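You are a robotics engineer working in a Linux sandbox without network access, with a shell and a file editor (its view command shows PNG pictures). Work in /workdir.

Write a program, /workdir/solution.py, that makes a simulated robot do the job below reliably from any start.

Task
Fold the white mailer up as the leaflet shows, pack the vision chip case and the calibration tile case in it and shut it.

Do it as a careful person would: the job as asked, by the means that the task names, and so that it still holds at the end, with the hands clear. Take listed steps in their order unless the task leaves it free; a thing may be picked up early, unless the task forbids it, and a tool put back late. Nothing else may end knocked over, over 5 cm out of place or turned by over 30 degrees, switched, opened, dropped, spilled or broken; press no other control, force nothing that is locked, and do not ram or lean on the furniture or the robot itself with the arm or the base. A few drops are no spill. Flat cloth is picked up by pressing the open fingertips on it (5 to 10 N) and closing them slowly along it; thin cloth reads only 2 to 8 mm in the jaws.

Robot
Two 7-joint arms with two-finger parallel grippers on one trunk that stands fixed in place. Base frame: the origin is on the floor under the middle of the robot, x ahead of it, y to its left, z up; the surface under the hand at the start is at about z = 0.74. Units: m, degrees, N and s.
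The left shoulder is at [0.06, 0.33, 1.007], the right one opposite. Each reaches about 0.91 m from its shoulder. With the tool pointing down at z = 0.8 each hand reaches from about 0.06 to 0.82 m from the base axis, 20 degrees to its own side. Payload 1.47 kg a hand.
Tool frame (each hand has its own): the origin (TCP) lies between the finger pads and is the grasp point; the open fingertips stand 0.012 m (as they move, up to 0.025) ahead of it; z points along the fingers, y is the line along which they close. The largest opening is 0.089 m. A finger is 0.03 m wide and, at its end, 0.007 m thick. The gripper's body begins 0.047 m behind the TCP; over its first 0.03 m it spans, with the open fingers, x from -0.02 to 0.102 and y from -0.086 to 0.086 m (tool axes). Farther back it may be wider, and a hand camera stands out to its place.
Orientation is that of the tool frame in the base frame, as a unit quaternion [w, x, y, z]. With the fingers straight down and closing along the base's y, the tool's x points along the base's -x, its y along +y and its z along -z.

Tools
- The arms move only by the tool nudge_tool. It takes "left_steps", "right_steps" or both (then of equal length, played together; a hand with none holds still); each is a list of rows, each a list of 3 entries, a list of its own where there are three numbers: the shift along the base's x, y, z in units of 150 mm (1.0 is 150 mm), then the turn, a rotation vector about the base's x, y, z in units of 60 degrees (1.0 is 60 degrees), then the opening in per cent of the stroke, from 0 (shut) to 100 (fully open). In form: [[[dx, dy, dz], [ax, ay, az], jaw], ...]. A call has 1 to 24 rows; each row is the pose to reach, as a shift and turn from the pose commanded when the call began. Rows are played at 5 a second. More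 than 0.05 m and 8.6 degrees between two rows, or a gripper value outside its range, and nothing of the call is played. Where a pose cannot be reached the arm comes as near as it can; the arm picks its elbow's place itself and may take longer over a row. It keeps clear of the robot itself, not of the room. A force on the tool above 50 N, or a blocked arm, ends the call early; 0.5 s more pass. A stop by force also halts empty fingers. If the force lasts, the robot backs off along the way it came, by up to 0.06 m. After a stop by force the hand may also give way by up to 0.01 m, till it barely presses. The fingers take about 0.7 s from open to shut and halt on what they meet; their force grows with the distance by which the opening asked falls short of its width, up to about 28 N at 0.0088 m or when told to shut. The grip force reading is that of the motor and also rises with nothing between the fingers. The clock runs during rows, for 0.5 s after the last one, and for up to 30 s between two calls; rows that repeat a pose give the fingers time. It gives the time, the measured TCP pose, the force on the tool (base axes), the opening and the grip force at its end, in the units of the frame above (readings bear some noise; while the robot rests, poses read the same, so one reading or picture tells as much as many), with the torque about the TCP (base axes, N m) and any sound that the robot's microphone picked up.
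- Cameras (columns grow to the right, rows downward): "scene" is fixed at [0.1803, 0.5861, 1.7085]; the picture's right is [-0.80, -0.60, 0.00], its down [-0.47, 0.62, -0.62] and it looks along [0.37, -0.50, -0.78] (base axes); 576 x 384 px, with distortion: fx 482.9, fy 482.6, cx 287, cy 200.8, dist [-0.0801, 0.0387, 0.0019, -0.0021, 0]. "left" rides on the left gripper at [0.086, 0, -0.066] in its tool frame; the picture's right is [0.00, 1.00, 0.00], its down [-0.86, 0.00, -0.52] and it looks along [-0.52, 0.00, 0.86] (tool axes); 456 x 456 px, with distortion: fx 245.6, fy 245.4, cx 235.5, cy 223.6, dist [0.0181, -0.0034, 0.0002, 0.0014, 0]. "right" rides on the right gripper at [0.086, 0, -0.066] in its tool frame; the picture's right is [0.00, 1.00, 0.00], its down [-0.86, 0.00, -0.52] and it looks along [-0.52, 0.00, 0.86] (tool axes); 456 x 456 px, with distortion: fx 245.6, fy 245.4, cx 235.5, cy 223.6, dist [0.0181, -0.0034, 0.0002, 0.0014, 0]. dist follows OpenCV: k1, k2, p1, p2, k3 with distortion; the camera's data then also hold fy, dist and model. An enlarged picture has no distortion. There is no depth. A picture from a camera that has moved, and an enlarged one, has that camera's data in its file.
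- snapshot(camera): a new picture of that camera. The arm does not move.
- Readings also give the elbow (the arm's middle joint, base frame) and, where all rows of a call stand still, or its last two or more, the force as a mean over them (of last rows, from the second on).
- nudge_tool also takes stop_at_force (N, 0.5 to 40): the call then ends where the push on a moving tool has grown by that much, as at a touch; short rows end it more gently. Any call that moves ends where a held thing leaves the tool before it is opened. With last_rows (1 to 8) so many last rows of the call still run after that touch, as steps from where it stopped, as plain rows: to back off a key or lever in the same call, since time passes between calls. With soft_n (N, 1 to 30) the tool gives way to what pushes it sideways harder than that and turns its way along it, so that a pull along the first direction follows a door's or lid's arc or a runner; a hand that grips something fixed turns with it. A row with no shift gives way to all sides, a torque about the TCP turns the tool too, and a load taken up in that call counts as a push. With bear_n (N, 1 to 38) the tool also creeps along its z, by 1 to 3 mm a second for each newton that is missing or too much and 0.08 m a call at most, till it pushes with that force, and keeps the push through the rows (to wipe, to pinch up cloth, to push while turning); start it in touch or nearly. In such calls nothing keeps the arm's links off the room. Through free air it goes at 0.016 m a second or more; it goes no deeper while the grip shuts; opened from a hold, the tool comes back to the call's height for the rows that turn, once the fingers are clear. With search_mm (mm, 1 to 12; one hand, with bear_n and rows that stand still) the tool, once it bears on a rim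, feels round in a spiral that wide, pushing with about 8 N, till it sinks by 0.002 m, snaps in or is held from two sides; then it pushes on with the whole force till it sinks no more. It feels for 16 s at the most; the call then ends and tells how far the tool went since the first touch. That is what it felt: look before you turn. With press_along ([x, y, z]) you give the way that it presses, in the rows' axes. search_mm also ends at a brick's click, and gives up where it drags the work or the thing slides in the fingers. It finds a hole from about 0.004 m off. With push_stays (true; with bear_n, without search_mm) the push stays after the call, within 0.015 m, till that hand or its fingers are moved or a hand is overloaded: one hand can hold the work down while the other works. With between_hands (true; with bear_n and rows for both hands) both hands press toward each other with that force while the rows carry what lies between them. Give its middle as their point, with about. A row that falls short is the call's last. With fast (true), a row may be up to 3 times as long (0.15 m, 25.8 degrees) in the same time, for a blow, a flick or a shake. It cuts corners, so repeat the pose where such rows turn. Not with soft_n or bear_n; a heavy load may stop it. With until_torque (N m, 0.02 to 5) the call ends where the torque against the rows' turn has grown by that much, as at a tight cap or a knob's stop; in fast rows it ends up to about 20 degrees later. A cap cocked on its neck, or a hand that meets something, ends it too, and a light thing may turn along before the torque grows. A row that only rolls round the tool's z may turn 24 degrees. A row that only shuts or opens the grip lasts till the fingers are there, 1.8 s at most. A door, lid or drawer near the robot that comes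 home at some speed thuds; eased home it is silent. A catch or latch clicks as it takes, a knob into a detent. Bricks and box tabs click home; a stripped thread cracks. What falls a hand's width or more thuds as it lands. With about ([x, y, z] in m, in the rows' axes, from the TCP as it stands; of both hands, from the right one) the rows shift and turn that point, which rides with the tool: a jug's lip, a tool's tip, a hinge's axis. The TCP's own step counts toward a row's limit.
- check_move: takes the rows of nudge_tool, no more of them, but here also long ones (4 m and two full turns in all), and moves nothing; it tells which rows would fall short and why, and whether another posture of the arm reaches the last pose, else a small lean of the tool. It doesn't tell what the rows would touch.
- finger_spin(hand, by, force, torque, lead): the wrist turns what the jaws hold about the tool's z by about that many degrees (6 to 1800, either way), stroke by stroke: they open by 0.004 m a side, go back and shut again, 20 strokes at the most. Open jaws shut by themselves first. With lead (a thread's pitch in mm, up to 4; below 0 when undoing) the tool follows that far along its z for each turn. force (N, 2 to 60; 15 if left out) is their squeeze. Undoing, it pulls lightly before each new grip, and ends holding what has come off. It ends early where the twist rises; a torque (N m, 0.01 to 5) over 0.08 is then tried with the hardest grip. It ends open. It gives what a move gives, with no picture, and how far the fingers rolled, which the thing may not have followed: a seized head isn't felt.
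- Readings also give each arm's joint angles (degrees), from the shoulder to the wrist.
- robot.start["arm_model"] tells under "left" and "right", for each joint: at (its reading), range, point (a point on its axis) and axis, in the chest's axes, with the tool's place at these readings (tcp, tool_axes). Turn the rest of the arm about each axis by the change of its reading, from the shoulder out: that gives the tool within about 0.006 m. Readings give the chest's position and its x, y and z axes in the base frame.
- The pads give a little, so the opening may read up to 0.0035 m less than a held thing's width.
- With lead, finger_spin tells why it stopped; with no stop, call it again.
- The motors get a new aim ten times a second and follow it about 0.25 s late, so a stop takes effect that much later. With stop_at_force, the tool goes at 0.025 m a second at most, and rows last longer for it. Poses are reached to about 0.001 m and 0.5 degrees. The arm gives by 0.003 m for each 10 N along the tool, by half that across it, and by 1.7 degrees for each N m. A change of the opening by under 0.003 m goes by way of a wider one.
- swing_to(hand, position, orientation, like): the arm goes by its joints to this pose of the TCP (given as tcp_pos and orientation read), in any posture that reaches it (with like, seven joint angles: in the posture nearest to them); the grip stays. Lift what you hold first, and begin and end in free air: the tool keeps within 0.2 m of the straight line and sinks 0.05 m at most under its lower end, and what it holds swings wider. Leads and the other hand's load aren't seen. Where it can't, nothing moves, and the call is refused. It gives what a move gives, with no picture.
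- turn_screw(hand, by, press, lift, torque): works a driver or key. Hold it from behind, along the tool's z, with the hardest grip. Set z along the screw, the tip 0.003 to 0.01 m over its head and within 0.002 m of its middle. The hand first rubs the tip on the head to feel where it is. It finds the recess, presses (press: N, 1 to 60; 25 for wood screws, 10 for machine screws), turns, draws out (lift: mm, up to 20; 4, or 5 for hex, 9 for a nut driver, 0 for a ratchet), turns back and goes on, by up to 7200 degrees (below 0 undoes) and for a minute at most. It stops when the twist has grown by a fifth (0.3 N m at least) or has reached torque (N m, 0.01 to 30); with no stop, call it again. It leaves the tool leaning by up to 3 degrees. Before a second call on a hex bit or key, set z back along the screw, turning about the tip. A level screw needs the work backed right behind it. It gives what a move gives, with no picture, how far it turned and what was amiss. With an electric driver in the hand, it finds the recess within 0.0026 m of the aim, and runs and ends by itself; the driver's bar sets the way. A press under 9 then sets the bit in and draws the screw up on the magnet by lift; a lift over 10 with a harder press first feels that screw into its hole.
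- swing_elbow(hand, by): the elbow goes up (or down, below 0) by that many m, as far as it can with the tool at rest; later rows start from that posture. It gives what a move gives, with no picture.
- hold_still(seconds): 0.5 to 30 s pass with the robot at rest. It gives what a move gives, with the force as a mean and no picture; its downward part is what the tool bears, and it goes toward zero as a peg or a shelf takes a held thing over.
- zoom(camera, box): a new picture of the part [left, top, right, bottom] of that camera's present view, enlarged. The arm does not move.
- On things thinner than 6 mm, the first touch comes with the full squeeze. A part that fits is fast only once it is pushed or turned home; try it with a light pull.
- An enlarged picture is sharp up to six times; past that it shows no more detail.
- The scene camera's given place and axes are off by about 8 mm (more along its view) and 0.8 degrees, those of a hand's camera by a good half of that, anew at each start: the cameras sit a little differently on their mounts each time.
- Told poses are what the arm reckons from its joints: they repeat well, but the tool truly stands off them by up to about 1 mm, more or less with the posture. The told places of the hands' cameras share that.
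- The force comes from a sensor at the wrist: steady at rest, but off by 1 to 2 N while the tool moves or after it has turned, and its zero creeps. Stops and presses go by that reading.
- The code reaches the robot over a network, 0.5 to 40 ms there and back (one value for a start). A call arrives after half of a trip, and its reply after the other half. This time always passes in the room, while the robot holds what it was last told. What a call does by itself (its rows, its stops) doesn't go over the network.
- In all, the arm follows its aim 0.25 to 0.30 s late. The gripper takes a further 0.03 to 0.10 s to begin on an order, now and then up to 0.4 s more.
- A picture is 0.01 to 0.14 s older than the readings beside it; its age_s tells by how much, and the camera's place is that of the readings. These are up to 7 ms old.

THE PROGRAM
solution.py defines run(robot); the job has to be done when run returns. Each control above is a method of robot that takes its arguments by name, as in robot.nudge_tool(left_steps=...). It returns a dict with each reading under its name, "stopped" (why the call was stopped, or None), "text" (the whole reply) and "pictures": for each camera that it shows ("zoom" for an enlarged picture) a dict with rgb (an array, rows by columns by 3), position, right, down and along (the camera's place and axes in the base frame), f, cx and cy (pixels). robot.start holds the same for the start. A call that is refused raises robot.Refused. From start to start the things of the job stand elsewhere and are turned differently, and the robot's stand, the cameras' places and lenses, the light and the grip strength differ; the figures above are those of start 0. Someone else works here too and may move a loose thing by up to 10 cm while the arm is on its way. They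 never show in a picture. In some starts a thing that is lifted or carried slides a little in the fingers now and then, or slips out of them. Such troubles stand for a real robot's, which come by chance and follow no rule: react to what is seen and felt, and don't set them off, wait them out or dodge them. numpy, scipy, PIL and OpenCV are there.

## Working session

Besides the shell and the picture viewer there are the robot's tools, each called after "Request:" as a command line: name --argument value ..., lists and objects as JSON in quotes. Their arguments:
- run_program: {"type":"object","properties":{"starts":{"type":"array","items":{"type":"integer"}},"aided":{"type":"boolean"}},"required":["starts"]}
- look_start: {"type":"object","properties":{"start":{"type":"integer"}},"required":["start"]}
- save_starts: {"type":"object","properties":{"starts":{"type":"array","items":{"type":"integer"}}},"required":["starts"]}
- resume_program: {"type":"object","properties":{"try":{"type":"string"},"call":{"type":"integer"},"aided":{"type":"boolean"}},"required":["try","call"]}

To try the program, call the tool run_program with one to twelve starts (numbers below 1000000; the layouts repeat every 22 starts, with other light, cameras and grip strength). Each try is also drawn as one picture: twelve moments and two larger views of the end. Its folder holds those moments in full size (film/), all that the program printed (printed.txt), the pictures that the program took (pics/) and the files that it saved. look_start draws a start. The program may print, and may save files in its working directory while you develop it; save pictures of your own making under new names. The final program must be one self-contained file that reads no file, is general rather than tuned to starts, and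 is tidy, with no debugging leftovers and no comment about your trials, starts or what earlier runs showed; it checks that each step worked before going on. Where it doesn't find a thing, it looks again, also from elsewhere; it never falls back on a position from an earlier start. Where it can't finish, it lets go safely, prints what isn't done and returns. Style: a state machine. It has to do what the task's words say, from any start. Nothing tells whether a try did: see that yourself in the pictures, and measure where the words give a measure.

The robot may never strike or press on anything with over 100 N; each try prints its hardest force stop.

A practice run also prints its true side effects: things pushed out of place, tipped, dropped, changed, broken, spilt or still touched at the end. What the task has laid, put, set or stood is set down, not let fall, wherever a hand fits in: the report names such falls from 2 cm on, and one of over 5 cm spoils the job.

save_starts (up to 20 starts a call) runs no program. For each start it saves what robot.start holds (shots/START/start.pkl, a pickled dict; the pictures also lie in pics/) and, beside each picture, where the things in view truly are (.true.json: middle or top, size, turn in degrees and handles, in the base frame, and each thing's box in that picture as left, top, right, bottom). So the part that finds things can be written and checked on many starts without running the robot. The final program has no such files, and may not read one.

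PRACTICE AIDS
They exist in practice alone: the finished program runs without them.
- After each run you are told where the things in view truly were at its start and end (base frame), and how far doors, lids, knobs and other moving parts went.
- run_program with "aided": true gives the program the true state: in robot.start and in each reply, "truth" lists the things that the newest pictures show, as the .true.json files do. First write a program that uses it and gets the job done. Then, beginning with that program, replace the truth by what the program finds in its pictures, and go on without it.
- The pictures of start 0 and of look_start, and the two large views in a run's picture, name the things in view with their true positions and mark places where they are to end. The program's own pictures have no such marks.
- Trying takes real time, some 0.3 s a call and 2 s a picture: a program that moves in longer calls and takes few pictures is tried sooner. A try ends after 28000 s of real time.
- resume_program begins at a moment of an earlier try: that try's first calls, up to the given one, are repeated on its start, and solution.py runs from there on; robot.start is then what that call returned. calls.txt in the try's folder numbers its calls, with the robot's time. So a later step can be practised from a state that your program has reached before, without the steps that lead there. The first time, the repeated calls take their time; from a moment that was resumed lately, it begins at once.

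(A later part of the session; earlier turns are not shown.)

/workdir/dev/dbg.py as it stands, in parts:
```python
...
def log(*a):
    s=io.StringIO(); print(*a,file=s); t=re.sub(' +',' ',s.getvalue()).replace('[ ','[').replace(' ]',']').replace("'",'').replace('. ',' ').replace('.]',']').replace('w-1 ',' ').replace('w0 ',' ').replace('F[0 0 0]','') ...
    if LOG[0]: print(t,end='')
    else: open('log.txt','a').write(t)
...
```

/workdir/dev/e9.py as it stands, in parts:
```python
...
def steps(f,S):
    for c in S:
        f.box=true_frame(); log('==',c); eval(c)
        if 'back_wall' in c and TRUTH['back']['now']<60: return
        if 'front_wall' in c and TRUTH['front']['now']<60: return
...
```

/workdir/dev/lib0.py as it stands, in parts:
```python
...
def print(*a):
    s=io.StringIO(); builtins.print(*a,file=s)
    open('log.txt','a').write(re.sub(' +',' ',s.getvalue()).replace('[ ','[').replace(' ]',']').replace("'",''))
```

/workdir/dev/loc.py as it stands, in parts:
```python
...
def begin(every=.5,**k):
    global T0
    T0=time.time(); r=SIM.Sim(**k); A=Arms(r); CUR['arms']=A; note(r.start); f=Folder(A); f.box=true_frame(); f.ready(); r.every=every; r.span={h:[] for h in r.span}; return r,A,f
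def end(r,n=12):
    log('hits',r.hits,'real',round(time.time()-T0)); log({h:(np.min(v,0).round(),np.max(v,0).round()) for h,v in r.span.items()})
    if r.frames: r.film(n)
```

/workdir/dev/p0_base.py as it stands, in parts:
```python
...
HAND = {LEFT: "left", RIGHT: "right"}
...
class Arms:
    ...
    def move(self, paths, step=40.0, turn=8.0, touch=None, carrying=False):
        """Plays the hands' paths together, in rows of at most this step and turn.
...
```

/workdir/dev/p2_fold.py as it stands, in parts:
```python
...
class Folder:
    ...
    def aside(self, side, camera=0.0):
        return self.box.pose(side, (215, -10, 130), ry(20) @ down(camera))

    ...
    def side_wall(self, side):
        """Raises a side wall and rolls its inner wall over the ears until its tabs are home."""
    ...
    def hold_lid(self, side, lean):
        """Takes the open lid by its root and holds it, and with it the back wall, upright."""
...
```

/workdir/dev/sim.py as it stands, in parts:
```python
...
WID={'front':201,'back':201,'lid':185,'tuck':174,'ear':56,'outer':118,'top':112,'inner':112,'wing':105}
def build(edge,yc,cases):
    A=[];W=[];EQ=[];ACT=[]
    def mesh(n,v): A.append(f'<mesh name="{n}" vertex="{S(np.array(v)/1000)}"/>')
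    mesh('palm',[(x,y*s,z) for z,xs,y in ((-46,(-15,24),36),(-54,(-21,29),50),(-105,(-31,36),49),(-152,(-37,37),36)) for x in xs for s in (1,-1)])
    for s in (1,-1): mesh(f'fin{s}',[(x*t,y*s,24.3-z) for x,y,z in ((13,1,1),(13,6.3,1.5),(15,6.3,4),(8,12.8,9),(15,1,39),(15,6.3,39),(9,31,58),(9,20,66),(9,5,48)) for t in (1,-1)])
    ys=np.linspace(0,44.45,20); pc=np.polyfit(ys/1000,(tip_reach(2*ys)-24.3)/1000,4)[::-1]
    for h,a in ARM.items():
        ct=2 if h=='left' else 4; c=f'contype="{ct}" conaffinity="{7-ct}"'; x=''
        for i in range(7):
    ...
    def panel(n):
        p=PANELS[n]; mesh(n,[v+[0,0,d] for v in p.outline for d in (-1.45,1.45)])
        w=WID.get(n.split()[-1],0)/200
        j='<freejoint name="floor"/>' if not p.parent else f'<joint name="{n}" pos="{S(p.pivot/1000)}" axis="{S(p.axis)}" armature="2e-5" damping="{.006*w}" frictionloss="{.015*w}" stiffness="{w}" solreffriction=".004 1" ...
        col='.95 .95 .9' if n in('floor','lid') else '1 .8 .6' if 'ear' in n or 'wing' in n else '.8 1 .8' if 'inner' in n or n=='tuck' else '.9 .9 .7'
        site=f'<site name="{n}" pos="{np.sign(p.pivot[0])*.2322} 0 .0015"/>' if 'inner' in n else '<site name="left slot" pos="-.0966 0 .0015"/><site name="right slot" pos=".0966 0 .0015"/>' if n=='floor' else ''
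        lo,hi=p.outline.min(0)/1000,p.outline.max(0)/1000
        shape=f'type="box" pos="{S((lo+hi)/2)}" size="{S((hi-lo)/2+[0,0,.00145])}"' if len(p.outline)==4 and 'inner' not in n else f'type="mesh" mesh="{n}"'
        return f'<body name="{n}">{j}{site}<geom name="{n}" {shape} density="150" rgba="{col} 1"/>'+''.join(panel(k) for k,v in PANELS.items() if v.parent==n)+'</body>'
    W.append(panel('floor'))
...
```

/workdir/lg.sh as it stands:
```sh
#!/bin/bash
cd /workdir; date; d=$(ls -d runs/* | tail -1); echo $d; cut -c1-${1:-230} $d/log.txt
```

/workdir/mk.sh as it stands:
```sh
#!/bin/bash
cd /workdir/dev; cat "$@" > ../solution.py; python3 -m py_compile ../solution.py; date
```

```bash
cd /workdir && cat dev/p2_fold.py && cat dev/e9.py dev/e10.py dev/dbg.py
```

```text
# ---------------------------------------------------------------- folding

def on_panel(angle, along, off=CARD / 2):
    """(outward, up) from a crease to a point on the outside of a panel that is raised by an angle."""
    return vec(along * cos(angle) + off * sin(angle), along * sin(angle) - off * cos(angle))


def under_edge(angle, length, depth, tilt):
    """The same for the end of a tilted pad that reaches in under the panel's edge by a depth."""
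    return on_panel(angle, length) - on_panel(max(angle, 90 - tilt), depth, 0)


def lifted(pose, by):
    return pose._replace(p=pose.p + vec(0, 0, by))


def backed(pose, by):
    return pose._replace(p=pose.p - by * pose.R[:, 2])


def sweep(first, last, step):
    return np.linspace(first, last, int(np.ceil(abs(last - first) / step)) + 1)


def ramp(value, *pairs):
    return float(np.interp(value, *zip(*pairs)))


class Folder:
    """The hand movements that fold the mailer, which lies in self.box."""

    SET_TIME = 6.0
    LEANING = ry(20) @ down()

    def __init__(self, arms):
        self.arms = arms
        self.box = None
        self.way_out = None

    def ready(self):
        for side in (RIGHT, LEFT):
            self.arms.swing(side, Pose(vec(480, -side * 250, 1000), down(-side * 45), STROKE),
                            [side * 10, 0, 0, 100, 0, 80, side * 55])

    def aside(self, side, camera=0.0):
        return self.box.pose(side, (215, -10, 130), ry(20) @ down(camera))

    def press(self, side, pose, force=24.0):
        """Lowers a hand from just above something until it presses straight down on it with this force."""
        arms = self.arms
        arms.go(side, lifted(pose, 4))
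        free, felt, aim = arms.force(side), np.zeros(3), pose.p
        for _ in range(10):
            share = 1.0 if felt[2] < 0.5 * force else 0.6
            aim = aim + (felt - vec(0, 0, min(force, 2 * felt[2] + 9))) * GIVE * share
            arms.go(side, pose._replace(p=aim), step=8)
            felt = arms.force(side) - free
            if felt[2] > 0.8 * force and np.hypot(*felt[:2]) < 0.2 * force:
                return
            if felt[2] < 2 and pose.p[2] - aim[2] > 12:
                break
        if felt[2] < 0.6 * force:
            raise Trouble("the holding hand got no hold")

    def on_floor(self, side, y=8):
        return self.box.pose(side, (36, y, CARD + 5), self.LEANING)

    def back_wall(self, overhang):
        arms, box = self.arms, self.box
        slant = rx(45) @ down(180)
        holder = box.pose(LEFT, (10, -27, CARD + 3), slant)
        lever = box.pose(LEFT, (30, -98, CARD + 3), slant)

        def lifter(angle, x=68.0, jaw=48.0):
            R = rz(ramp(angle, (25, 0), (75, 70), (110, 80))) @ ry(ramp(angle, (25, 62), (80, 15), (130, 0))) \
                @ rx(ramp(angle, (8, 10), (30, 22))) @ down(90)
            below = ramp(angle, (8, 11), (30, 15), (80, 2))
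            out, up = on_panel(angle, ramp(angle, (25, 200), (80, 186)), below)
            return box.pose(RIGHT, (x - ramp(angle, (25, 0), (80, 6)), 59 + out, CARD / 2 + up), R, jaw, 1)

        arms.move({LEFT: [lifted(lever, 80), lifted(lever, 6)],
                   RIGHT: [lifted(lifter(8, 96), 80), lifter(8, 96)]})
        arms.go(LEFT, lifted(lever, -2 - (overhang - 8) * sin(15)), step=3); show('seesaw')
        arms.go(RIGHT, lifter(8), step=8); show('under')
        arms.go(LEFT, lifted(lever, 6), step=4); show('rests')
        arms.go(LEFT, lifted(holder, 16))
        self.press(LEFT, holder, 33); show('hold')
        arms.go(RIGHT, *[lifter(a) for a in sweep(14, 137, 6)]); show(137)
        arms.wait(self.SET_TIME)
        arms.go(RIGHT, *[lifter(a, jaw=56) for a in sweep(137, 70, 10)], lifted(lifter(70, jaw=56), 70)); show('rest')

    def front_wall(self):
        arms, box = self.arms, self.box

        def lifter(angle, length=60.0):
            tilt = ramp(angle, (20, 38), (90, 22))
            out, up = under_edge(angle, length, 12, tilt)
            return box.pose(RIGHT, (65, -59 - out, CARD / 2 + up), rx(tilt) @ down(180), 34, -1)

        start = lifted(lifter(0, 76), 40)
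        arms.move({LEFT: [box.pose(LEFT, (10, -28, 40), rx(45) @ down(180)), box.pose(LEFT, (150, -80, 90), down(100)),
                          box.pose(LEFT, (100, -30, 60), self.LEANING), lifted(self.on_floor(LEFT, 12), 20)],
                   RIGHT: [box.pose(RIGHT, (200, 100, 270), down(170), 34), box.pose(RIGHT, (220, -60, 230), down(180), 34),
                           box.pose(RIGHT, (180, -130, 120), rx(20) @ down(180), 34), start]})
        self.way_out = LEFT, [lifted(self.on_floor(LEFT, 12), 12), lifted(self.on_floor(LEFT, 5), 95), self.aside(LEFT)]
        self.press(LEFT, self.on_floor(LEFT, 12), 28); show('hold')
        arms.go(RIGHT, lifter(-2, 76), lifter(-2), step=12); show('edge')
        arms.go(RIGHT, *[lifter(a) for a in sweep(8, 60, 10)]); show(60)
        arms.go(RIGHT, *[lifter(a) for a in sweep(70, 140, 10)]); show(140)
        arms.go(RIGHT, *[lifter(a) for a in sweep(141, 161, 0.9)]); show(162)
        arms.wait(self.SET_TIME); show('set')
        arms.go(RIGHT, *[lifter(a) for a in sweep(150, 80, 15)], lifted(lifter(80), 40)); show('rest')
        arms.go(RIGHT, *[self.aside(RIGHT, camera) for camera in (180, 90, 0)])

    def ear(self, side, end):
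        """Folds in the front (end = -1) or back (+1) ear of one side."""
        arms, box = self.arms, self.box
        first, wall = (-30, 60) if end < 0 else (0, 62)

        def pusher(angle, gap=0.0):
            out, inward = on_panel(angle, ramp(angle, (0, 45), (90, 38)), ramp(angle, (0, 14), (90, 13)) + gap)
            R = rz(-end * ramp(angle, (0, -10), (30, -5), (140, 35))) @ ry(40) @ down()
            return box.pose(side, (100 + out, end * (wall - inward), ramp(angle, (0, 16), (90, 23))), R)

        arms.go(side, backed(pusher(first, 14), 80), pusher(first, 14))
        arms.go(side, *[pusher(a) for a in sweep(first, 30, 15)]); show('ear30')
        arms.go(side, *[pusher(a) for a in sweep(45, 155, 15)]); show('ear')
        arms.wait(3.0)
        arms.go(side, *[pusher(a) for a in sweep(135, 75, 20)], backed(pusher(70), 70)); show('rest')

    def side_wall(self, side):
        """Raises a side wall and rolls its inner wall over the ears until its tabs are home."""
        arms, box = self.arms, self.box

        def hand(x, z, jaw=0.0, tilt=0.0):
            return box.pose(side, (x, -8, z), ry(tilt) @ rx(4) @ down(270), jaw, 1)

        def lifter(angle, gap=0.0):
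            out, up = on_panel(angle, 126)
            return hand(103.2 + out + 18 + gap, up - 22)

        def roll(angle):
            """The point on the inner wall's outside that is pushed when it is rolled over by this angle."""
            up, inward = on_panel(min(90, 0.7 * angle), 6.6, 0) + on_panel(angle, 35, ramp(angle, (0, 19), (25, 10), (90, 1.5)))
            return 103.2 - inward, 62.7 + up + ramp(angle, (120, 0), (180, 2))

        def squeezer(angle):
            x, z = roll(angle)
            return hand(x, z, 104.7 - x + ramp(angle, (105, 7), (150, 3), (180, 0)), ramp(angle, (110, 6), (145, 0)))

        over = [box.pose(side, (170, -25, 150), down(camera)) for camera in (20, 140, 260)]
        arms.go(side, *over, lifted(lifter(40, 4), 70), lifter(40, 4))
        arms.go(side, *[lifter(a) for a in sweep(46, 90, 8)]); show(90)
        arms.go(side, *[hand(*roll(a)) for a in sweep(10, 95, 12)]); show('flat')
        arms.go(side, *[hand(*roll(95), jaw, -5) for jaw in sweep(0, 72, 12)], hand(*roll(110), 72, 6)); show('open')
        for a in sweep(112, 180, 10):
            arms.go(side, squeezer(a)); show(round(a))
        arms.go(side, arms.aim[side]._replace(jaw=0)); show('squeeze')
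        arms.go(side, arms.aim[side]._replace(jaw=24)); show('open')
        arms.go(side, backed(arms.aim[side], 70), *over[::-1], self.aside(side)); show('rest')

    def on_lid(self, lean, x, along, inward=0.0):
        """A point by the open lid, which stands in line with the back wall at this angle."""
        out, up = on_panel(lean, 61 + along, -inward)
        return vec(x, 59 + out, CARD / 2 + up)

    def tuck(self, side=RIGHT, lean=87.0):
        arms, box = self.arms, self.box

        def pinch(angle, jaw=0.0):
            along, inward = on_panel(angle, 33, 0)
            return box.pose(side, self.on_lid(lean, 58, 115 + along, inward), rx(angle + lean - 90) @ ry(80) @ down(), jaw)

        arms.go(side, box.pose(side, (230, 40, 190), ry(60) @ down(), 50), backed(pinch(0, 50), 70), pinch(0, 50))
        arms.go(side, pinch(0)); show('pinch')
        arms.go(side, *[pinch(a) for a in sweep(0, 60, 8)]); show(60)
        arms.go(side, *[pinch(a) for a in sweep(60, 105, 8)]); show(105)
        arms.wait(2.0)
        arms.go(side, *[pinch(a) for a in sweep(105, 60, 8)], pinch(60, 30))
        arms.go(side, backed(pinch(60, 30), 130)); show('rest')

    def wing(self, side, lean=87.0):
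        arms, box = self.arms, self.box

        def pusher(angle, gap=0.0):
            out, inward = on_panel(angle, 40, ramp(angle, (0, 14), (100, 1.5)) + gap)
            jaw = ramp(angle, (100, 50), (130, inward + 1.5))
            return box.pose(side, self.on_lid(lean, 92 + 6.5 + out, 58, inward), rx(lean - 90) @ ry(60) @ down(), jaw, 1)

        arms.go(side, backed(pusher(0, 12), 80), pusher(0, 12))
        arms.go(side, *[pusher(a) for a in sweep(0, 90, 15)]); show(90)
        arms.go(side, *[pusher(a) for a in sweep(100, 158, 10)]); show('wing')
        arms.wait(self.SET_TIME)
        arms.go(side, *[pusher(a) for a in sweep(145, 85, 15)], backed(pusher(85), 90)); show('rest')
        arms.go(side, self.aside(side))

    def shut(self, side=RIGHT):
        arms, box = self.arms, self.box

        def spot(lid, along, tuck=0.0, beyond=0.0):
            out, up = on_panel(90 + lid, along, 0) + on_panel(90 + lid + tuck, beyond)
            return vec(15, 61 + out, 62.5 + up)

        def one_finger(lid, tilt, jaw):
            return box.pose(side, spot(lid, 80), rx(tilt) @ down(), jaw, -1)

        def two_fingers(lid, tuck):
            across = spot(lid, 80) - spot(lid, 115, tuck, 28)
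            return one_finger(lid, np.degrees(np.arctan2(across[2], across[1])), np.linalg.norm(across))

        def first(lid):
            return box.pose(side, spot(lid, ramp(lid, (10, 105), (45, 80))), rx(-15) @ down(), 85, -1)

        arms.go(side, box.pose(side, (200, 40, 240), down(), 85), lifted(first(-12), 70), first(-12)); show('behind')
        arms.go(side, *[first(a) for a in sweep(-5, 20, 6)]); show(20)
        arms.go(side, *[first(a) for a in sweep(25, 48, 6)]); show(48)
        arms.go(side, *[two_fingers(ramp(t, (65, 48), (110, 56)), t) for t in sweep(65, 110, 8)]); show('bent')
        arms.go(side, *[two_fingers(a, 110) for a in sweep(58, 70, 3)]); show('in')
        arms.go(side, *[one_finger(70, tilt, ramp(tilt, (0, 70), (35, 50))) for tilt in sweep(35, 0, 7)]); show('free')
        arms.go(side, *[one_finger(70, -3, jaw) for jaw in sweep(70, 10, 10)])
        arms.go(side, *[one_finger(a, -3, 10) for a in sweep(70, 92, 3)]); show('down')
        arms.wait(10)
        arms.go(side, lifted(arms.aim[side], 10), lifted(arms.aim[side], 80), step=10); show('rest')

    def start_side_wall(self, side):
        """Tips the mailer up to get a finger under a side wall, and creases that so that it stays half up."""
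        arms, box = self.arms, self.box

        def lifter(angle, along=118.0):
            out, up = on_panel(angle, along, 11)
            return box.pose(side, (103.2 + out, ramp(angle, (20, -32), (80, -20)), max(up, 13)), ry(40) @ down())

        arms.move({-side: [self.on_front(-side), self.on_front(-side, tip=11), self.on_front(-side, tip=22)],
                   side: [self.aside(side), lifted(lifter(0, 155), 50), lifter(0, 155)]}, step=20); show('tipped')
        arms.go(side, lifter(0)); show('under')
        arms.go(-side, self.on_front(-side, tip=11), self.on_front(-side), lifted(self.on_front(-side), -6), step=10); show('down')
        arms.go(side, *[lifter(a, ramp(a, (15, 118), (60, 104))) for a in sweep(15, 90, 10)]); show('up')
        arms.wait(3.0)
        arms.go(side, *[lifter(a, 104) for a in sweep(80, 40, 15)], lifter(38, 150), lifted(lifter(38, 150), 60)); show('rest')

    def let_go(self):
        """Takes the holding hand off the mailer."""
        if self.way_out:
            side, path = self.way_out
            self.way_out = None
            self.arms.go(side, *path)

    def hold_lid(self, side, lean):
        """Takes the open lid by its root and holds it, and with it the back wall, upright."""
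        arms, box = self.arms, self.box

        def pinch(angle, jaw=0.0):
            return box.pose(side, self.on_lid(angle, 73, 18), rx(angle - 90) @ ry(85) @ down(180), jaw)

        self.let_go()
        way = [self.aside(side, camera) for camera in (0, 90, 180)]
        arms.go(side, *way, backed(pinch(lean, 50), 80), pinch(lean, 50), pinch(lean)); show('pinch')
        self.way_out = side, [pinch(93), pinch(84, 50), backed(pinch(84, 50), 80)] + way[::-1]
        arms.go(side, *[pinch(a) for a in sweep(lean, 93, 5)], lifted(pinch(93), -5)); show('hold')

    def on_front(self, side, jaw=0.0, tip=0.0):
        """A pinch on the front wall, which may tip the mailer up about its back edge."""
        point = vec(0, 59, 0) + rx(-tip) @ vec(38, -118, 32)
        return self.box.pose(side, point, rx(-0.8 * tip) @ ry(12) @ down(), jaw)

    def hold_front(self, side, goal=None):
        """Takes the mailer by its front wall, slides it to a goal and holds it down."""
        arms = self.arms
        self.let_go()
        arms.go(side, self.aside(side), backed(self.on_front(side, 44), 75), self.on_front(side, 44), self.on_front(side)); show('pinch')
        self.box = goal or self.box
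        self.way_out = side, [self.on_front(side), self.on_front(side, 30), backed(self.on_front(side, 30), 75), self.aside(side)]
        arms.go(side, self.on_front(side), lifted(self.on_front(side), -6), step=10); show('hold')


EDGE=445
def drag(f,x):
    A=f.arms
    for i in range(5):
        f.box=true_frame(); d=x-f.box.x
        if abs(d)<3: break
        if i==0: p=f.box.pose(RIGHT,(0,45,3),down(90)); A.go(RIGHT,lifted(p,30)); f.press(RIGHT,p,20)
        A.go(RIGHT,A.aim[RIGHT]._replace(p=A.aim[RIGHT].p+(1.3*d+np.sign(d)*(5 if i==0 else 0),0,0)),step=4); show('drag')
    A.go(RIGHT,lifted(A.measured(RIGHT),20)._replace(jaw=0),lifted(A.measured(RIGHT),80)._replace(jaw=0))
STEPS=['drag(f,EDGE+75)','f.back_wall(45)','f.front_wall()','f.draw_to(Frame(EDGE+33,f.box.y/2,-90))','f.hold_floor(-1)','f.ear(1,-1)','f.ear(1,1)','f.hold_floor(1)','f.ear(-1,-1)','f.ear(-1,1)','f.start_side_wall(-1)','f.side_wall(-1)','f.hold_floor(-1)','f.start_side_wall(1)','f.side_wall(1)']
def steps(f,S):
    for c in S:
        f.box=true_frame(); log('==',c); eval(c)
        if 'back_wall' in c and TRUTH['back']['now']<60: return
        if 'front_wall' in c and TRUTH['front']['now']<60: return
def run(robot):
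    A=Arms(robot); CUR['arms']=A; note(robot.start); f=Folder(A)
    try: steps(f,STEPS[1:])
    except Trouble as e: log(e)
STEPS=['f.hold_front(1,Frame(EDGE+90,20,-90))','f.ear(-1,-1)','f.ear(-1,1)','f.hold_front(-1)','f.ear(1,-1)','f.ear(1,1)','f.start_side_wall(1)','f.hold_lid(-1,71)','f.side_wall(1)','f.hold_front(1)','f.start_side_wall(-1)','f.side_wall(-1)']
def run(robot):
    A=arms=Arms(robot); CUR['arms']=A; note(robot.start); f=Folder(A); box=f.box=true_frame()
    def lifter(angle, length=60.0):
        tilt = ramp(angle, (20, 38), (90, 22))
        out, up = under_edge(angle, length, 12, tilt)
        return box.pose(RIGHT, (65, -59 - out, CARD / 2 + up), rx(tilt) @ down(180), 34, -1)
    A.aim[1]=A.aim[1]._replace(p=A.aim[1].p-(A.force(1)-[-.5,-1.5,0])*.45); A.aim[-1]=A.aim[-1]._replace(p=A.aim[-1].p-(A.force(-1)-[1,0,1.6])*.45)
    try:
        arms.go(RIGHT, *[lifter(a) for a in sweep(143, 161, 0.8)]); show(162)
        arms.wait(6); show('set')
        arms.go(RIGHT, *[lifter(a) for a in sweep(150, 80, 15)], lifted(lifter(80), 40)); show('rest')
        arms.go(LEFT, lifted(arms.aim[LEFT],40))
        for s in HAND: A.aim[s]=A.measured(s)
        f.way_out = LEFT, [lifted(f.on_floor(LEFT, 5), 95), f.aside(LEFT)]
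        arms.go(RIGHT, *[f.aside(RIGHT, camera) for camera in (180, 90, 0)])
        for c in STEPS:
            f.box=true_frame(); log('==',c); eval(c)
            if c=='f.side_wall(1)' and TRUTH['right inner']['now']<70: return
        show('all')
    except Trouble as e: log(e)

# ---- development only
import io,re,time,pickle
np.set_printoptions(precision=1,suppress=True,linewidth=250)
TRUTH={}; LOG=[None]; CUR={}
SHORT={'front wall':'front','back wall':'back','lid':'lid','tuck flap':'tuck'}
for s_ in ('left','right'):
    for k_,v_ in {'front ear':'front ear','back ear':'back ear','outer':'outer wall','top':'wall top','inner':'inner wall','wing':'lid wing'}.items(): SHORT[f'{s_} {v_}']=f'{s_} {k_}'
def log(*a):
    s=io.StringIO(); print(*a,file=s); t=re.sub(' +',' ',s.getvalue()).replace('[ ','[').replace(' ]',']').replace("'",'').replace('. ',' ').replace('.]',']').replace('w-1 ',' ').replace('w0 ',' ').replace('F[0 0 0]','').replace('array','')
    if LOG[0]: print(t,end='')
    else: open('log.txt','a').write(t)
def note(r):
    for t in r.get('truth') or []:
        n=t['name'].replace('white mailer ',''); TRUTH[SHORT.get(n,n)]=dict(t,at=r.get('clock',CUR.get('clock')))
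    CUR['clock']=r.get('clock',CUR.get('clock'))
_take=Arms.take
def take(self,r):
    _take(self,r); note(r)
    e=[l for l in r['text'].split('\n') if l and not l.startswith(('clock','left_','right_','chest','left joints','right joints','stops so','hardest')) and 'as much as was asked' not in l and 'mean' not in l]
    if e: log('  !',r['clock'],[x[:150] for x in e])
Arms.take=take
def true_frame():
    m=TRUTH['white mailer']; return Frame(m['centre'][0]*1000,m['centre'][1]*1000,m['yaw'])
def show(tag='',*keys):
    A=CUR['arms']
    if 'white mailer' not in TRUTH:
        F=CUR['job'].box; log(tag,A.reply['clock'],*[f"{HAND[s][0]}{F.local(A.tip(s)).round()}w{A.measured(s).jaw:.0f} F{(A.force(s)@F.R).round(1)}" for s in HAND]); return
    F=true_frame(); m=TRUTH['white mailer']
    last=CUR.setdefault('last',{}); ch={n for n,t in TRUTH.items() if 'now' in t and abs(t['now']-last.get(n,0))>1.5}; last.update({n:TRUTH[n]['now'] for n in ch})
    ang=' '.join((''.join(w[0] for w in n.split()) if ' ' in n else n)+f"={t['now']:.0f}"+('?' if t['at']!=CUR['clock'] else '') for n,t in sorted(TRUTH.items()) if 'now' in t and (n in ch or tag=='all') and (not keys or any(k in n for k in keys)))
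    log(tag,A.reply['clock'],*[f"{HAND[s][0]}{F.local(A.tip(s)).round()}w{A.measured(s).jaw:.0f} F{(A.force(s)@F.R).round(1)}" for s in HAND],f"@{F.x:.0f},{F.y:.0f},{F.yaw:.0f}"+(f" tilt{m['tilt']}" if m['tilt'] else '')+('?' if m['at']!=CUR['clock'] else ''),ang)
```

```bash
cd /workdir && ./mk.sh p0_base.py p2_fold.py dbg.py e9.py e10.py && python3 -c "import solution"
```

```text
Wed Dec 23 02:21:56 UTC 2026
```

Request:
resume_program --try "017_start8" --call 38 --aided true

```text
start 8: the program ran to its end; ended at 204 s after 55 calls; force stops 0; side effects: loan box lid is still touched; loan box left dust is still touched; picture: runs/022_start8/film.png
truly, at the start (base frame, m): white mailer middle [0.57, 0.041, 0.741], turned -92.0 degrees; vision chip case middle [0.654, 0.415, 0.749], turned 53.0 degrees; white mailer inside top [0.574, 0.041, 0.743], turned -92.0 degrees; calibration tile case middle [0.701, -0.238, 0.749], turned 135.0 degrees; white mailer left front ear middle [0.487, 0.17, 0.741], turned to -0.0 degrees (shut 90.0, open 0.0); white mailer left inner wall middle [0.578, 0.242, 0.741], turned to 0.0 degrees (shut 90.0, open 0.0); white mailer left wall top middle [0.576, 0.209, 0.741], turned to 0.0 degrees (shut 90.0, open 0.0); white mailer left outer wall middle [0.575, 0.175, 0.741], turned to -0.0 degrees (shut 90.0, open 0.0); white mailer right front ear middle [0.478, -0.082, 0.741], turned to -0.0 degrees (shut 90.0, open 0.0); white mailer right inner wall middle [0.563, -0.16, 0.741], turned to 0.0 degrees (shut 90.0, open 0.0); white mailer right wall top middle [0.565, -0.127, 0.741], turned to 0.0 degrees (shut 90.0, open 0.0); white mailer right outer wall middle [0.566, -0.093, 0.741], turned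 to -0.0 degrees (shut 90.0, open 0.0); white mailer front wall middle [0.481, 0.044, 0.741], turned to -0.0 degrees (shut 90.0, open 0.0); white mailer left back ear middle [0.663, 0.164, 0.741], turned to 0.0 degrees (shut 90.0, open 0.0); white mailer right back ear middle [0.654, -0.088, 0.741], turned to 0.0 degrees (shut 90.0, open 0.0); white mailer back wall middle [0.66, 0.038, 0.741], turned to -0.0 degrees (shut 90.0, open 0.0)
truly, at the end (base frame, m): white mailer middle [0.536, 0.014, 0.742], turned -90.0 degrees; vision chip case middle [0.654, 0.415, 0.749], turned 53.0 degrees; white mailer inside top [0.54, 0.014, 0.743], turned -90.0 degrees; calibration tile case middle [0.701, -0.238, 0.749], turned 135.0 degrees; white mailer left lid wing middle [0.593, 0.129, 0.861], turned to -0.1 degrees (shut 90.0, open 0.0); white mailer left back ear middle [0.569, 0.117, 0.771], turned to 83.0 degrees (shut 90.0, open 0.0); white mailer left front ear middle [0.503, 0.114, 0.771], turned to 89.9 degrees (shut 90.0, open 0.0); white mailer lid middle [0.594, 0.014, 0.86], turned to 4.6 degrees (shut 90.0, open 0.0); white mailer left outer wall middle [0.535, 0.148, 0.742], turned to 0.3 degrees (shut 90.0, open 0.0); white mailer back wall middle [0.596, 0.014, 0.772], turned to 88.4 degrees (shut 90.0, open 0.0); white mailer left wall top middle [0.535, 0.182, 0.742], turned to -0.0 degrees (shut 90.0, open 0.0); white mailer right wall top middle [0.536, -0.128, 0.791], turned to 57.0 degrees (shut 90.0, open 0.0); white mailer right lid wing middle [0.594, -0.1, 0.861], turned to 0.1 degrees (shut 90.0, open 0.0); white mailer right inner wall middle [0.536, -0.104, 0.813], turned to 36.1 degrees (shut 90.0, open 0.0); white mailer left inner wall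 middle [0.535, 0.215, 0.742], turned to -0.0 degrees (shut 90.0, open 0.0); white mailer tuck flap middle [0.589, 0.014, 0.944], turned to -0.2 degrees (shut 90.0, open 0.0)
truly, parts that move: white mailer left front ear turns from 90 (shut) to 0 (open) degrees: -0 at the start, -63.8 to 158.7 on the way, 89.9 at the end; white mailer left inner wall turns from 90 (shut) to 0 (open) degrees: 0 at the start, 0 to 0 on the way, -0 at the end; white mailer left wall top turns from 90 (shut) to 0 (open) degrees: 0 at the start, 0 to 0 on the way, -0 at the end; white mailer left outer wall turns from 90 (shut) to 0 (open) degrees: -0 at the start, -0 to 0.4 on the way, 0.3 at the end; white mailer right front ear turns from 90 (shut) to 0 (open) degrees: -0 at the start, -63.8 to 159.5 on the way, 89.5 at the end; white mailer right inner wall turns from 90 (shut) to 0 (open) degrees: 0 at the start, 0 to 67.7 on the way, 36.1 at the end; white mailer right wall top turns from 90 (shut) to 0 (open) degrees: 0 at the start, 0 to 98.4 on the way, 57 at the end; white mailer right outer wall turns from 90 (shut) to 0 (open) degrees: -0 at the start, -0 to 90.2 on the way, 88.7 at the end
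```

```bash
cd /workdir && ./lg.sh 170
```

```text
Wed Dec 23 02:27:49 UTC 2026
runs/022_start8
162 81.3 l[-36 14 9] F[0.6 1.5 26.7] r[65 -0 30]w35 F[4.1 -7.4 9.7] @517,46,-91 back=74 front=154 lfe=-55 rfe=-55
set 87.9 l[-36 14 9] F[1 2.5 26.2] r[65 0 28]w34 F[2.9 -5.7 6.4] @517,46,-91 front=156 lfe=-64 rfe=-64
rest 89.8 l[-35 14 9] F[0.9 2.2 26.5] r[66 -54 95]w34 F[1.7 -0.6 0] @517,46,-91 front=93 lfe=-34 rfe=-34
== f.hold_front(1,Frame(EDGE+90,20,-90))
pinch 99.0 l[-214 -7 131] F[0.2 1.1 1.5] r[38 -58 31]w3 F[1.5 -0.7 0] @514,46,-91 front=90
hold 100.6 l[-240 -24 131] F[0.3 1.2 1.5] r[38 -59 31]w3 F[1.6 -4.2 12] @535,21,-90 
== f.ear(-1,-1)
ear30 104.2 l[-144 -52 19] F[0.5 0.3 1.2] r[38 -59 31]w3 F[1.2 -3.5 11.2] @536,21,-90 lfe=25
ear 106.6 l[-72 -33 24] F[-0.4 2 1.4] r[37 -59 31]w3 F[0.7 -2.7 10.8] @536,20,-90 lfe=158
rest 111.8 l[-171 -21 76] F[0.6 1.2 1.7] r[37 -59 31]w3 F[1.7 -3 11.3] @536,20,-90 lfe=90
== f.ear(-1,1)
ear30 114.8 l[-143 53 19] F[0.5 2.4 1.2] r[38 -59 31]w3 F[1.7 -3.1 10.8] @536,21,-90 back=79 lbe=30
ear 117.3 l[-70 34 24] F[0.5 0.2 1.7] r[38 -59 31]w3 F[1.3 -2.7 11] @536,21,-90 back=68 lbe=147
rest 122.7 l[-169 22 76] F[0.5 0.9 1.4] r[38 -59 31]w3 F[1.4 -2.6 10.7] @536,21,-90 lbe=83
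== f.hold_front(-1)
pinch 129.1 l[-39 -59 32]w3 F[0.3 1.1 1.6] r[215 -12 130] F[1.4 -0.8 0.1] @536,20,-90 
hold 130.0 l[-39 -59 32]w3 F[-1.8 -1.6 11.8] r[214 -13 130] F[1.5 -0.9 0.2] @537,19,-90 
== f.ear(1,-1)
ear30 133.3 l[-39 -59 32]w3 F[-0.7 -1.2 11.8] r[144 -52 18] F[0.9 -1.1 0.6] @537,19,-90 rfe=24
ear 135.7 l[-38 -59 32]w3 F[-0.6 -0.8 11] r[72 -33 22] F[2.2 -0.2 0.2] @538,20,-90 rfe=160
rest 141.0 l[-39 -59 32]w3 F[-1.4 -1.3 12.3] r[170 -22 75] F[1.3 -0.8 0.1] @538,19,-90 rfe=90
== f.ear(1,1)
ear30 143.9 l[-39 -58 32]w3 F[-1.3 -0.6 10.7] r[144 53 18] F[1.6 0.1 0.3] @537,19,-90 back=81 rbe=29
ear 146.4 l[-39 -59 31]w3 F[-0.7 -0.6 11] r[71 33 23] F[1 -1.2 0.5] @538,19,-90 back=70 rbe=146
rest 151.7 l[-39 -59 31]w3 F[-1.2 -0.8 11.1] r[170 21 76] F[0.4 -0.7 0.5] @538,19,-90 rbe=83
== f.start_side_wall(1)
tipped 154.7 l[-38 -46 74]w3 F[0 0.7 1.3] r[257 -39 13] F[1.2 -0.8 0.6] @545,18,-90 tilt21 back=68 front=87
under 155.6 l[-38 -46 74]w3 F[-0.4 1.5 1] r[222 -41 13] F[2 -1.2 0.3] @546,19,-90 tilt21 ro=4 rt=2
down 157.6 l[-38 -59 33]w3 F[-1.8 -1.3 14.5] r[221 -34 13] F[2.1 -0.4 0.2] @539,18,-90 front=90 ri=6 ro=13 rt=7
up 159.9 l[-38 -60 33]w3 F[-1.9 -1.3 14.1] r[114 -23 105] F[2.1 -1 1] @540,18,-90 rbe=88 ro=86
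rest 165.6 l[-38 -59 32]w3 F[-2.3 -0.8 13.5] r[227 -31 144] F[1.2 -0.8 0.6] @540,18,-90 ri=1 ro=45 rt=1
== f.hold_lid(-1,71)
pinch 173.9 l[-76 88 77]w3 F[1.4 1.8 5.7] r[224 -28 143] F[1 -0.8 0.3] @537,15,-90 lid=3 rbe=83?
hold 175.9 l[-77 59 83]w3 F[-0.5 0.8 15.9] r[224 -28 143] F[1.2 -0.9 0.3] @537,15,-90 back=89
== f.side_wall(1)
90 182.8 l[-76 59 83]w3 F[-0.7 1.1 15.6] r[123 -9 104] F[0.6 -0.4 -0.5] @537,15,-90 rbe=89 ri=4 ro=84 rt=4
flat 185.2 l[-76 60 83]w3 F[-1 1 15.4] r[62 -7 65] F[-0.4 0.7 2] @536,15,-90 ri=12 ro=90 rt=80
open 187.6 l[-76 60 83]w3 F[-1.4 0.7 15.6] r[99 -7 51]w72 F[-0 -0.4 2.6] @536,15,-90 ri=15 ro=85 rt=93
112 188.3 l[-76 60 83]w3 F[-0.8 0.8 15.6] r[88 -8 50]w47 F[-0.1 0.5 0.8] @536,15,-90 ri=20 ro=87
122 189.7 l[-76 60 83]w3 F[-0.9 1 15.7] r[88 -7 46]w45 F[-0 -0.1 2.6] @536,15,-90 ri=26
131 190.4 l[-76 60 83]w3 F[-0.7 1.3 15.2] r[88 -8 42]w40 F[-2.3 0.4 1.8] @536,15,-90 ri=28 rt=98
141 191.7 l[-76 60 83]w3 F[-0.7 1.3 15.4] r[90 -8 38]w36 F[-2.2 -0.6 1.3] @536,15,-90 ri=37 ro=88
151 193.0 l[-76 60 83]w3 F[-0.3 1.1 15.3] r[93 -7 35]w30 F[-0.9 0.3 1.9] @536,15,-90 ri=47
161 194.3 l[-76 60 83]w3 F[-0.2 1 15.4] r[94 -7 33]w24 F[-1.1 0.3 2.9] @536,15,-90 ri=55
170 195.7 l[-76 60 83]w3 F[-0.1 1 15.3] r[96 -7 32]w20 F[-2.1 1.1 3.4] @536,15,-90 ri=63
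180 197.0 l[-77 59 83]w3 F[-0.1 1.2 15] r[96 -8 32]w19 F[-3.2 -0.2 6] @537,14,-90 ri=67 rt=95
squeeze 197.7 l[-77 59 83]w3 F[0 1.1 14.9] r[96 -8 32]w19 F[-3.4 0.3 4.5] @537,14,-90 
open 199.5 l[-77 59 82]w3 F[0.8 0.8 15.3] r[95 -8 32]w25 F[-2.3 0.2 -0.1] @537,14,-90 ri=65 rt=91
rest 204.3 l[-76 60 82]w3 F[-0.3 0.3 15.9] r[214 -9 130] F[1.5 -1.2 0.1] @536,14,-90 lid=5 ri=36 rt=57
```

View /workdir/runs/022_start8/film.png

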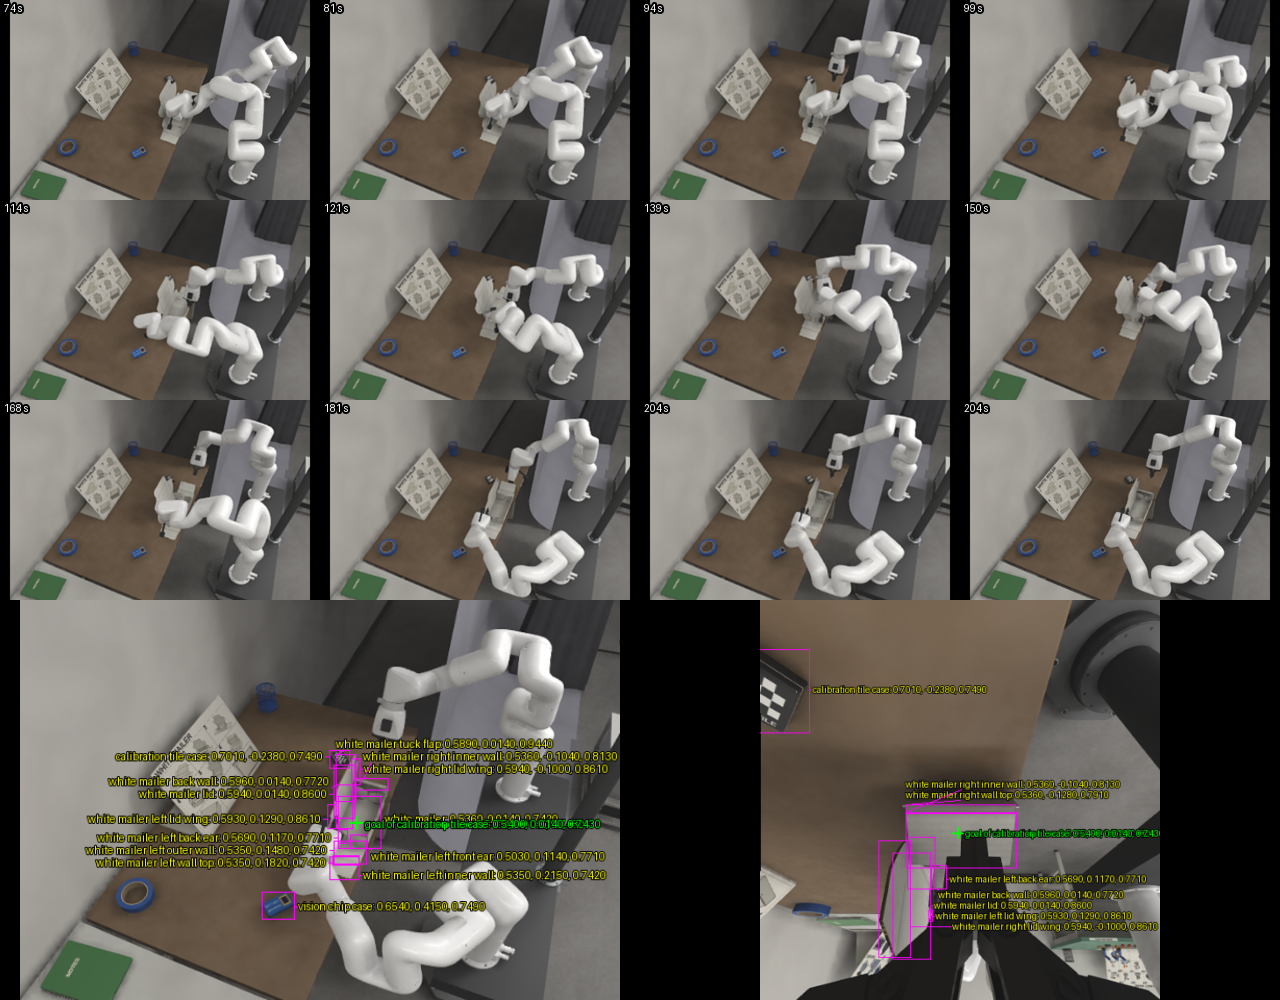

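```bash
cd /workdir && tail -12 runs/022_start8/calls.txt | cut -c1-160; python3 - <<'E'
import json,glob
for f in glob.glob('shots/8/pics/*scene*.true.json')+glob.glob('shots/2/pics/*scene*.true.json'):
    d=json.load(open(f))
    L=d if isinstance(d,list) else d.get('things',d)
    for t in L:
        if any(k in t['name'] for k in ('inner','top','outer')) or t['name']=='white mailer': print(t)
E
cat dev/loc.py; cat /tmp/t3.py
```

```text
82 187.6 s nudge_tool
83 188.3 s nudge_tool
84 189.7 s nudge_tool
85 190.4 s nudge_tool
86 191.7 s nudge_tool
87 193.0 s nudge_tool
88 194.3 s nudge_tool
89 195.7 s nudge_tool
90 197.0 s nudge_tool
91 197.7 s nudge_tool
92 199.5 s nudge_tool
93 204.3 s nudge_tool
{'name': 'white mailer', 'centre': [0.57, 0.041, 0.741], 'size': [0.206, 0.118, 0.003], 'yaw': -92.0, 'tilt': 0, 'foot_top_z': [0.74, 0.743], 'box': [286, 190, 318, 241]}
{'name': 'white mailer left inner wall', 'centre': [0.578, 0.242, 0.741], 'handles': [[0.578, 0.264, 0.741]], 'moves': 'turns', 'axis': [1.0, -0.04, 0.0], 'pivot': [0.577, 0.212, 0.741], 'now': 0.0, 'shut_open': [90.0, 0.0], 'box': [272, 246, 310, 271]}
{'name': 'white mailer left wall top', 'centre': [0.576, 0.209, 0.741], 'moves': 'turns', 'axis': [1.0, -0.04, 0.0], 'pivot': [0.576, 0.205, 0.741], 'now': 0.0, 'shut_open': [90.0, 0.0], 'box': [279, 245, 311, 257]}
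{'name': 'white mailer left outer wall', 'centre': [0.575, 0.175, 0.741], 'moves': 'turns', 'axis': [1.0, -0.04, 0.0], 'pivot': [0.574, 0.144, 0.741], 'now': -0.0, 'shut_open': [90.0, 0.0], 'box': [278, 231, 317, 257]}
{'name': 'white mailer right inner wall', 'centre': [0.563, -0.16, 0.741], 'handles': [[0.563, -0.182, 0.741]], 'moves': 'turns', 'axis': [-1.0, 0.04, 0.0], 'pivot': [0.564, -0.13, 0.741], 'now': 0.0, 'shut_open': [90.0, 0.0]}
{'name': 'white mailer right wall top', 'centre': [0.565, -0.127, 0.741], 'moves': 'turns', 'axis': [-1.0, 0.04, 0.0], 'pivot': [0.565, -0.123, 0.741], 'now': 0.0, 'shut_open': [90.0, 0.0]}
{'name': 'white mailer right outer wall', 'centre': [0.566, -0.093, 0.741], 'moves': 'turns', 'axis': [-1.0, 0.04, 0.0], 'pivot': [0.567, -0.062, 0.741], 'now': -0.0, 'shut_open': [90.0, 0.0], 'box': [309, 179, 317, 192]}
{'name': 'white mailer', 'centre': [0.432, 0.032, 0.741], 'size': [0.206, 0.118, 0.003], 'yaw': -91.0, 'tilt': 0, 'foot_top_z': [0.74, 0.743], 'box': [257, 195, 301, 250]}
{'name': 'white mailer right inner wall', 'centre': [0.428, -0.169, 0.741], 'handles': [[0.428, -0.191, 0.741]], 'moves': 'turns', 'axis': [-1.0, 0.02, 0.0], 'pivot': [0.429, -0.139, 0.741], 'now': 0.0, 'shut_open': [90.0, 0.0], 'box': [330, 252, 339, 263]}
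{'name': 'white mailer right wall top', 'centre': [0.429, -0.136, 0.741], 'moves': 'turns', 'axis': [-1.0, 0.02, 0.0], 'pivot': [0.429, -0.132, 0.741], 'now': 0.0, 'shut_open': [90.0, 0.0]}
{'name': 'white mailer left inner wall', 'centre': [0.436, 0.233, 0.741], 'handles': [[0.436, 0.256, 0.741]], 'moves': 'turns', 'axis': [1.0, -0.02, 0.0], 'pivot': [0.435, 0.203, 0.741], 'now': 0.0, 'shut_open': [90.0, 0.0], 'box': [240, 174, 273, 197]}
{'name': 'white mailer right outer wall', 'centre': [0.43, -0.102, 0.741], 'moves': 'turns', 'axis': [-1.0, 0.02, 0.0], 'pivot': [0.43, -0.071, 0.741], 'now': -0.0, 'shut_open': [90.0, 0.0]}
{'name': 'white mailer left wall top', 'centre': [0.435, 0.2, 0.741], 'moves': 'turns', 'axis': [1.0, -0.02, 0.0], 'pivot': [0.435, 0.197, 0.741], 'now': 0.0, 'shut_open': [90.0, 0.0], 'box': [248, 183, 274, 198]}
{'name': 'white mailer left outer wall', 'centre': [0.435, 0.166, 0.741], 'moves': 'turns', 'axis': [1.0, -0.02, 0.0], 'pivot': [0.434, 0.136, 0.741], 'now': -0.0, 'shut_open': [90.0, 0.0], 'box': [248, 183, 283, 210]}
import sys; sys.path.insert(0,'/workdir/dev')
import sim as SIM, mujoco
for f_ in ('p0_base.py','p2_fold.py','dbg.py'): exec(compile(open('/workdir/dev/'+f_).read(),f_,'exec'))
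LOG[0]=1
def begin(every=.5,**k):
    global T0
    T0=time.time(); r=SIM.Sim(**k); A=Arms(r); CUR['arms']=A; note(r.start); f=Folder(A); f.box=true_frame(); f.ready(); r.every=every; r.span={h:[] for h in r.span}; return r,A,f
def end(r,n=12):
    log('hits',r.hits,'real',round(time.time()-T0)); log({h:(np.min(v,0).round(),np.max(v,0).round()) for h,v in r.span.items()})
    if r.frames: r.film(n)
exec(open('/workdir/dev/loc.py').read()); exec(open('/workdir/dev/e9.py').read())
EDGE=e=float(sys.argv[2])
r,A,f=begin(x=e+75,y=0,edge=e,sets={'front':89,'back':(69,71)})
try:
    A.move({s:[f.aside(s)] for s in HAND})
    exec(open('/workdir/dev/e10.py').read())
    steps(f,STEPS[:int(sys.argv[1])])
except Trouble as e: log(e)
end(r)
```

```bash
cd /workdir && grep -n "175.9\|182.8\|185.2" runs/022_start8/calls.txt; python3 - <<'E'
s=open('dev/sim.py').read()
s=s.replace('''        return f'<body name="{n}">{j}{site}<geom''','''        if 'inner' in n: site+=''.join(f'<geom name="{n} tab{y}" type="box" pos="{np.sign(p.pivot[0])*(TAB-.003)} {y} .0015" size=".003 .011 .00145" contype="8" conaffinity="0" density="150"/>' for y in (-.031,.031))
        if n=='floor': site+='<geom name="floor2" type="box" pos="0 0 .0015" size=".094 .058 .00145" contype="0" conaffinity="8" density="1" group="3"/>'
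        return f'<body name="{n}">{j}{site}<geom''')
s=s.replace("def build(edge","TAB=.2335\ndef build(edge")
open('dev/sim.py','w').write(s)
E
cat > /tmp/t4.py <<'E'
exec(open('/workdir/dev/loc.py').read()); exec(open('/workdir/dev/e9.py').read())
EDGE=e=445
r,A,f=begin(x=e+90,y=20,edge=e,sets={'front':89,'back':(69,71),'front ear':89,'back ear':83,'right outer':45})
r.view=(0,15,.3)
try:
    A.move({s:[f.aside(s)] for s in HAND})
    steps(f,['f.hold_lid(-1,71)']); r.frames=[]
    steps(f,['f.side_wall(1)'])
except Trouble as e: log(e)
end(r)
E
python3 /tmp/t4.py
```

```text
78:78 175.9 s nudge_tool
80:80 182.8 s nudge_tool
81:81 185.2 s nudge_tool
== f.hold_lid(-1,71)
pinch 14.1 l[-74 87 76]w3 F[0 0 0.2] r[214 -8 130]  @533,19,-90 back=69 front=89 lbe=83 lfe=89 lid=2 rbe=83 rfe=89 ro=45
hold 16.0 l[-74 60 81]w3 F[-1.9 0.1 10.6] r[214 -8 130]  @533,19,-90 back=88 lid=5 rbe=86
== f.side_wall(1)
90 24.1 l[-73 59 81]w3 F[-1.5 -0.2 10] r[123 -7 104] F[0.7 -0 0.5] @533,19,-90 rbe=89 ri=4 ro=86 rt=4
flat 26.4 l[-73 59 81]w3 F[-1 0.6 9.8] r[63 -7 65] F[2 -0.8 2.9] @533,19,-90 ri=9 ro=90 rt=82
open 28.7 l[-73 59 81]w3 F[-1.2 0.2 9.9] r[98 -6 52]w72 F[-0.6 -0.1 2.6] @533,18,-90 ro=86 rt=97
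112 29.4 l[-73 59 81]w3 F[-0.7 0.3 9.7] r[86 -7 52]w48 F[-0.5 0.1 2.5] @533,18,-90 ri=12
122 30.1 l[-73 59 81]w3 F[-0.7 0.6 9.5] r[86 -7 47]w44 F[-0.9 -0.1 3.2] @533,18,-90 ri=20
131 30.8 l[-73 59 81]w3 F[-0.7 0.7 9.2] r[87 -6 43]w40 F[-0.9 0 3.4] @533,18,-90 ri=24 ro=89 rt=100
141 31.5 l[-73 59 81]w3 F[-0.6 0.7 9] r[88 -6 40]w35 F[-1.1 -0.2 3.9] @533,18,-90 ri=29 rt=103
151 32.2 l[-73 59 81]w3 F[-0.6 0.4 9.2] r[90 -6 37]w30 F[-1.2 -0.3 4.5] @533,18,-90 ri=37 ro=90
161 32.9 l[-73 59 81]w3 F[-0.7 0.3 9.2] r[93 -6 35]w24 F[-0.4 -0.6 5.5] @533,18,-90 ri=48
170 33.6 l[-73 59 81]w3 F[-0.8 0.2 9.3] r[95 -6 35]w20 F[0.9 -3.2 9.4] @533,18,-90 ri=56
180 34.3 l[-73 59 81]w3 F[-0.7 0.1 9.2] r[95 -6 35]w19 F[-1.4 -2.4 8.3] @533,18,-90 ri=58 rt=101
squeeze 35.0 l[-73 59 81]w3 F[-1 -0.2 9.4] r[95 -6 35]w19 F[-1.5 -2.2 8.2] @533,18,-90 
open 35.7 l[-73 59 81]w3 F[-1 -0.1 9.4] r[97 -6 33]w24 F[-2.1 0.8 3.7] @533,18,-90 
rest 42.1 l[-73 59 81]w3 F[-0.2 -0.4 9.3] r[214 -9 130]  @532,18,-90 ri=30 ro=54 rt=62
hits {(left palm, left wing): (13.8, 7.9)} real 6
{left: (([-41., 6., 9., 93., 25., 51., -144]), ([-6., 62., 47., 125., 60., 69., 77])), right: (([4., 6., -8., 113., -11., 32., -160]), ([20., 23., 19., 129., 27., 50., 81]))}
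```

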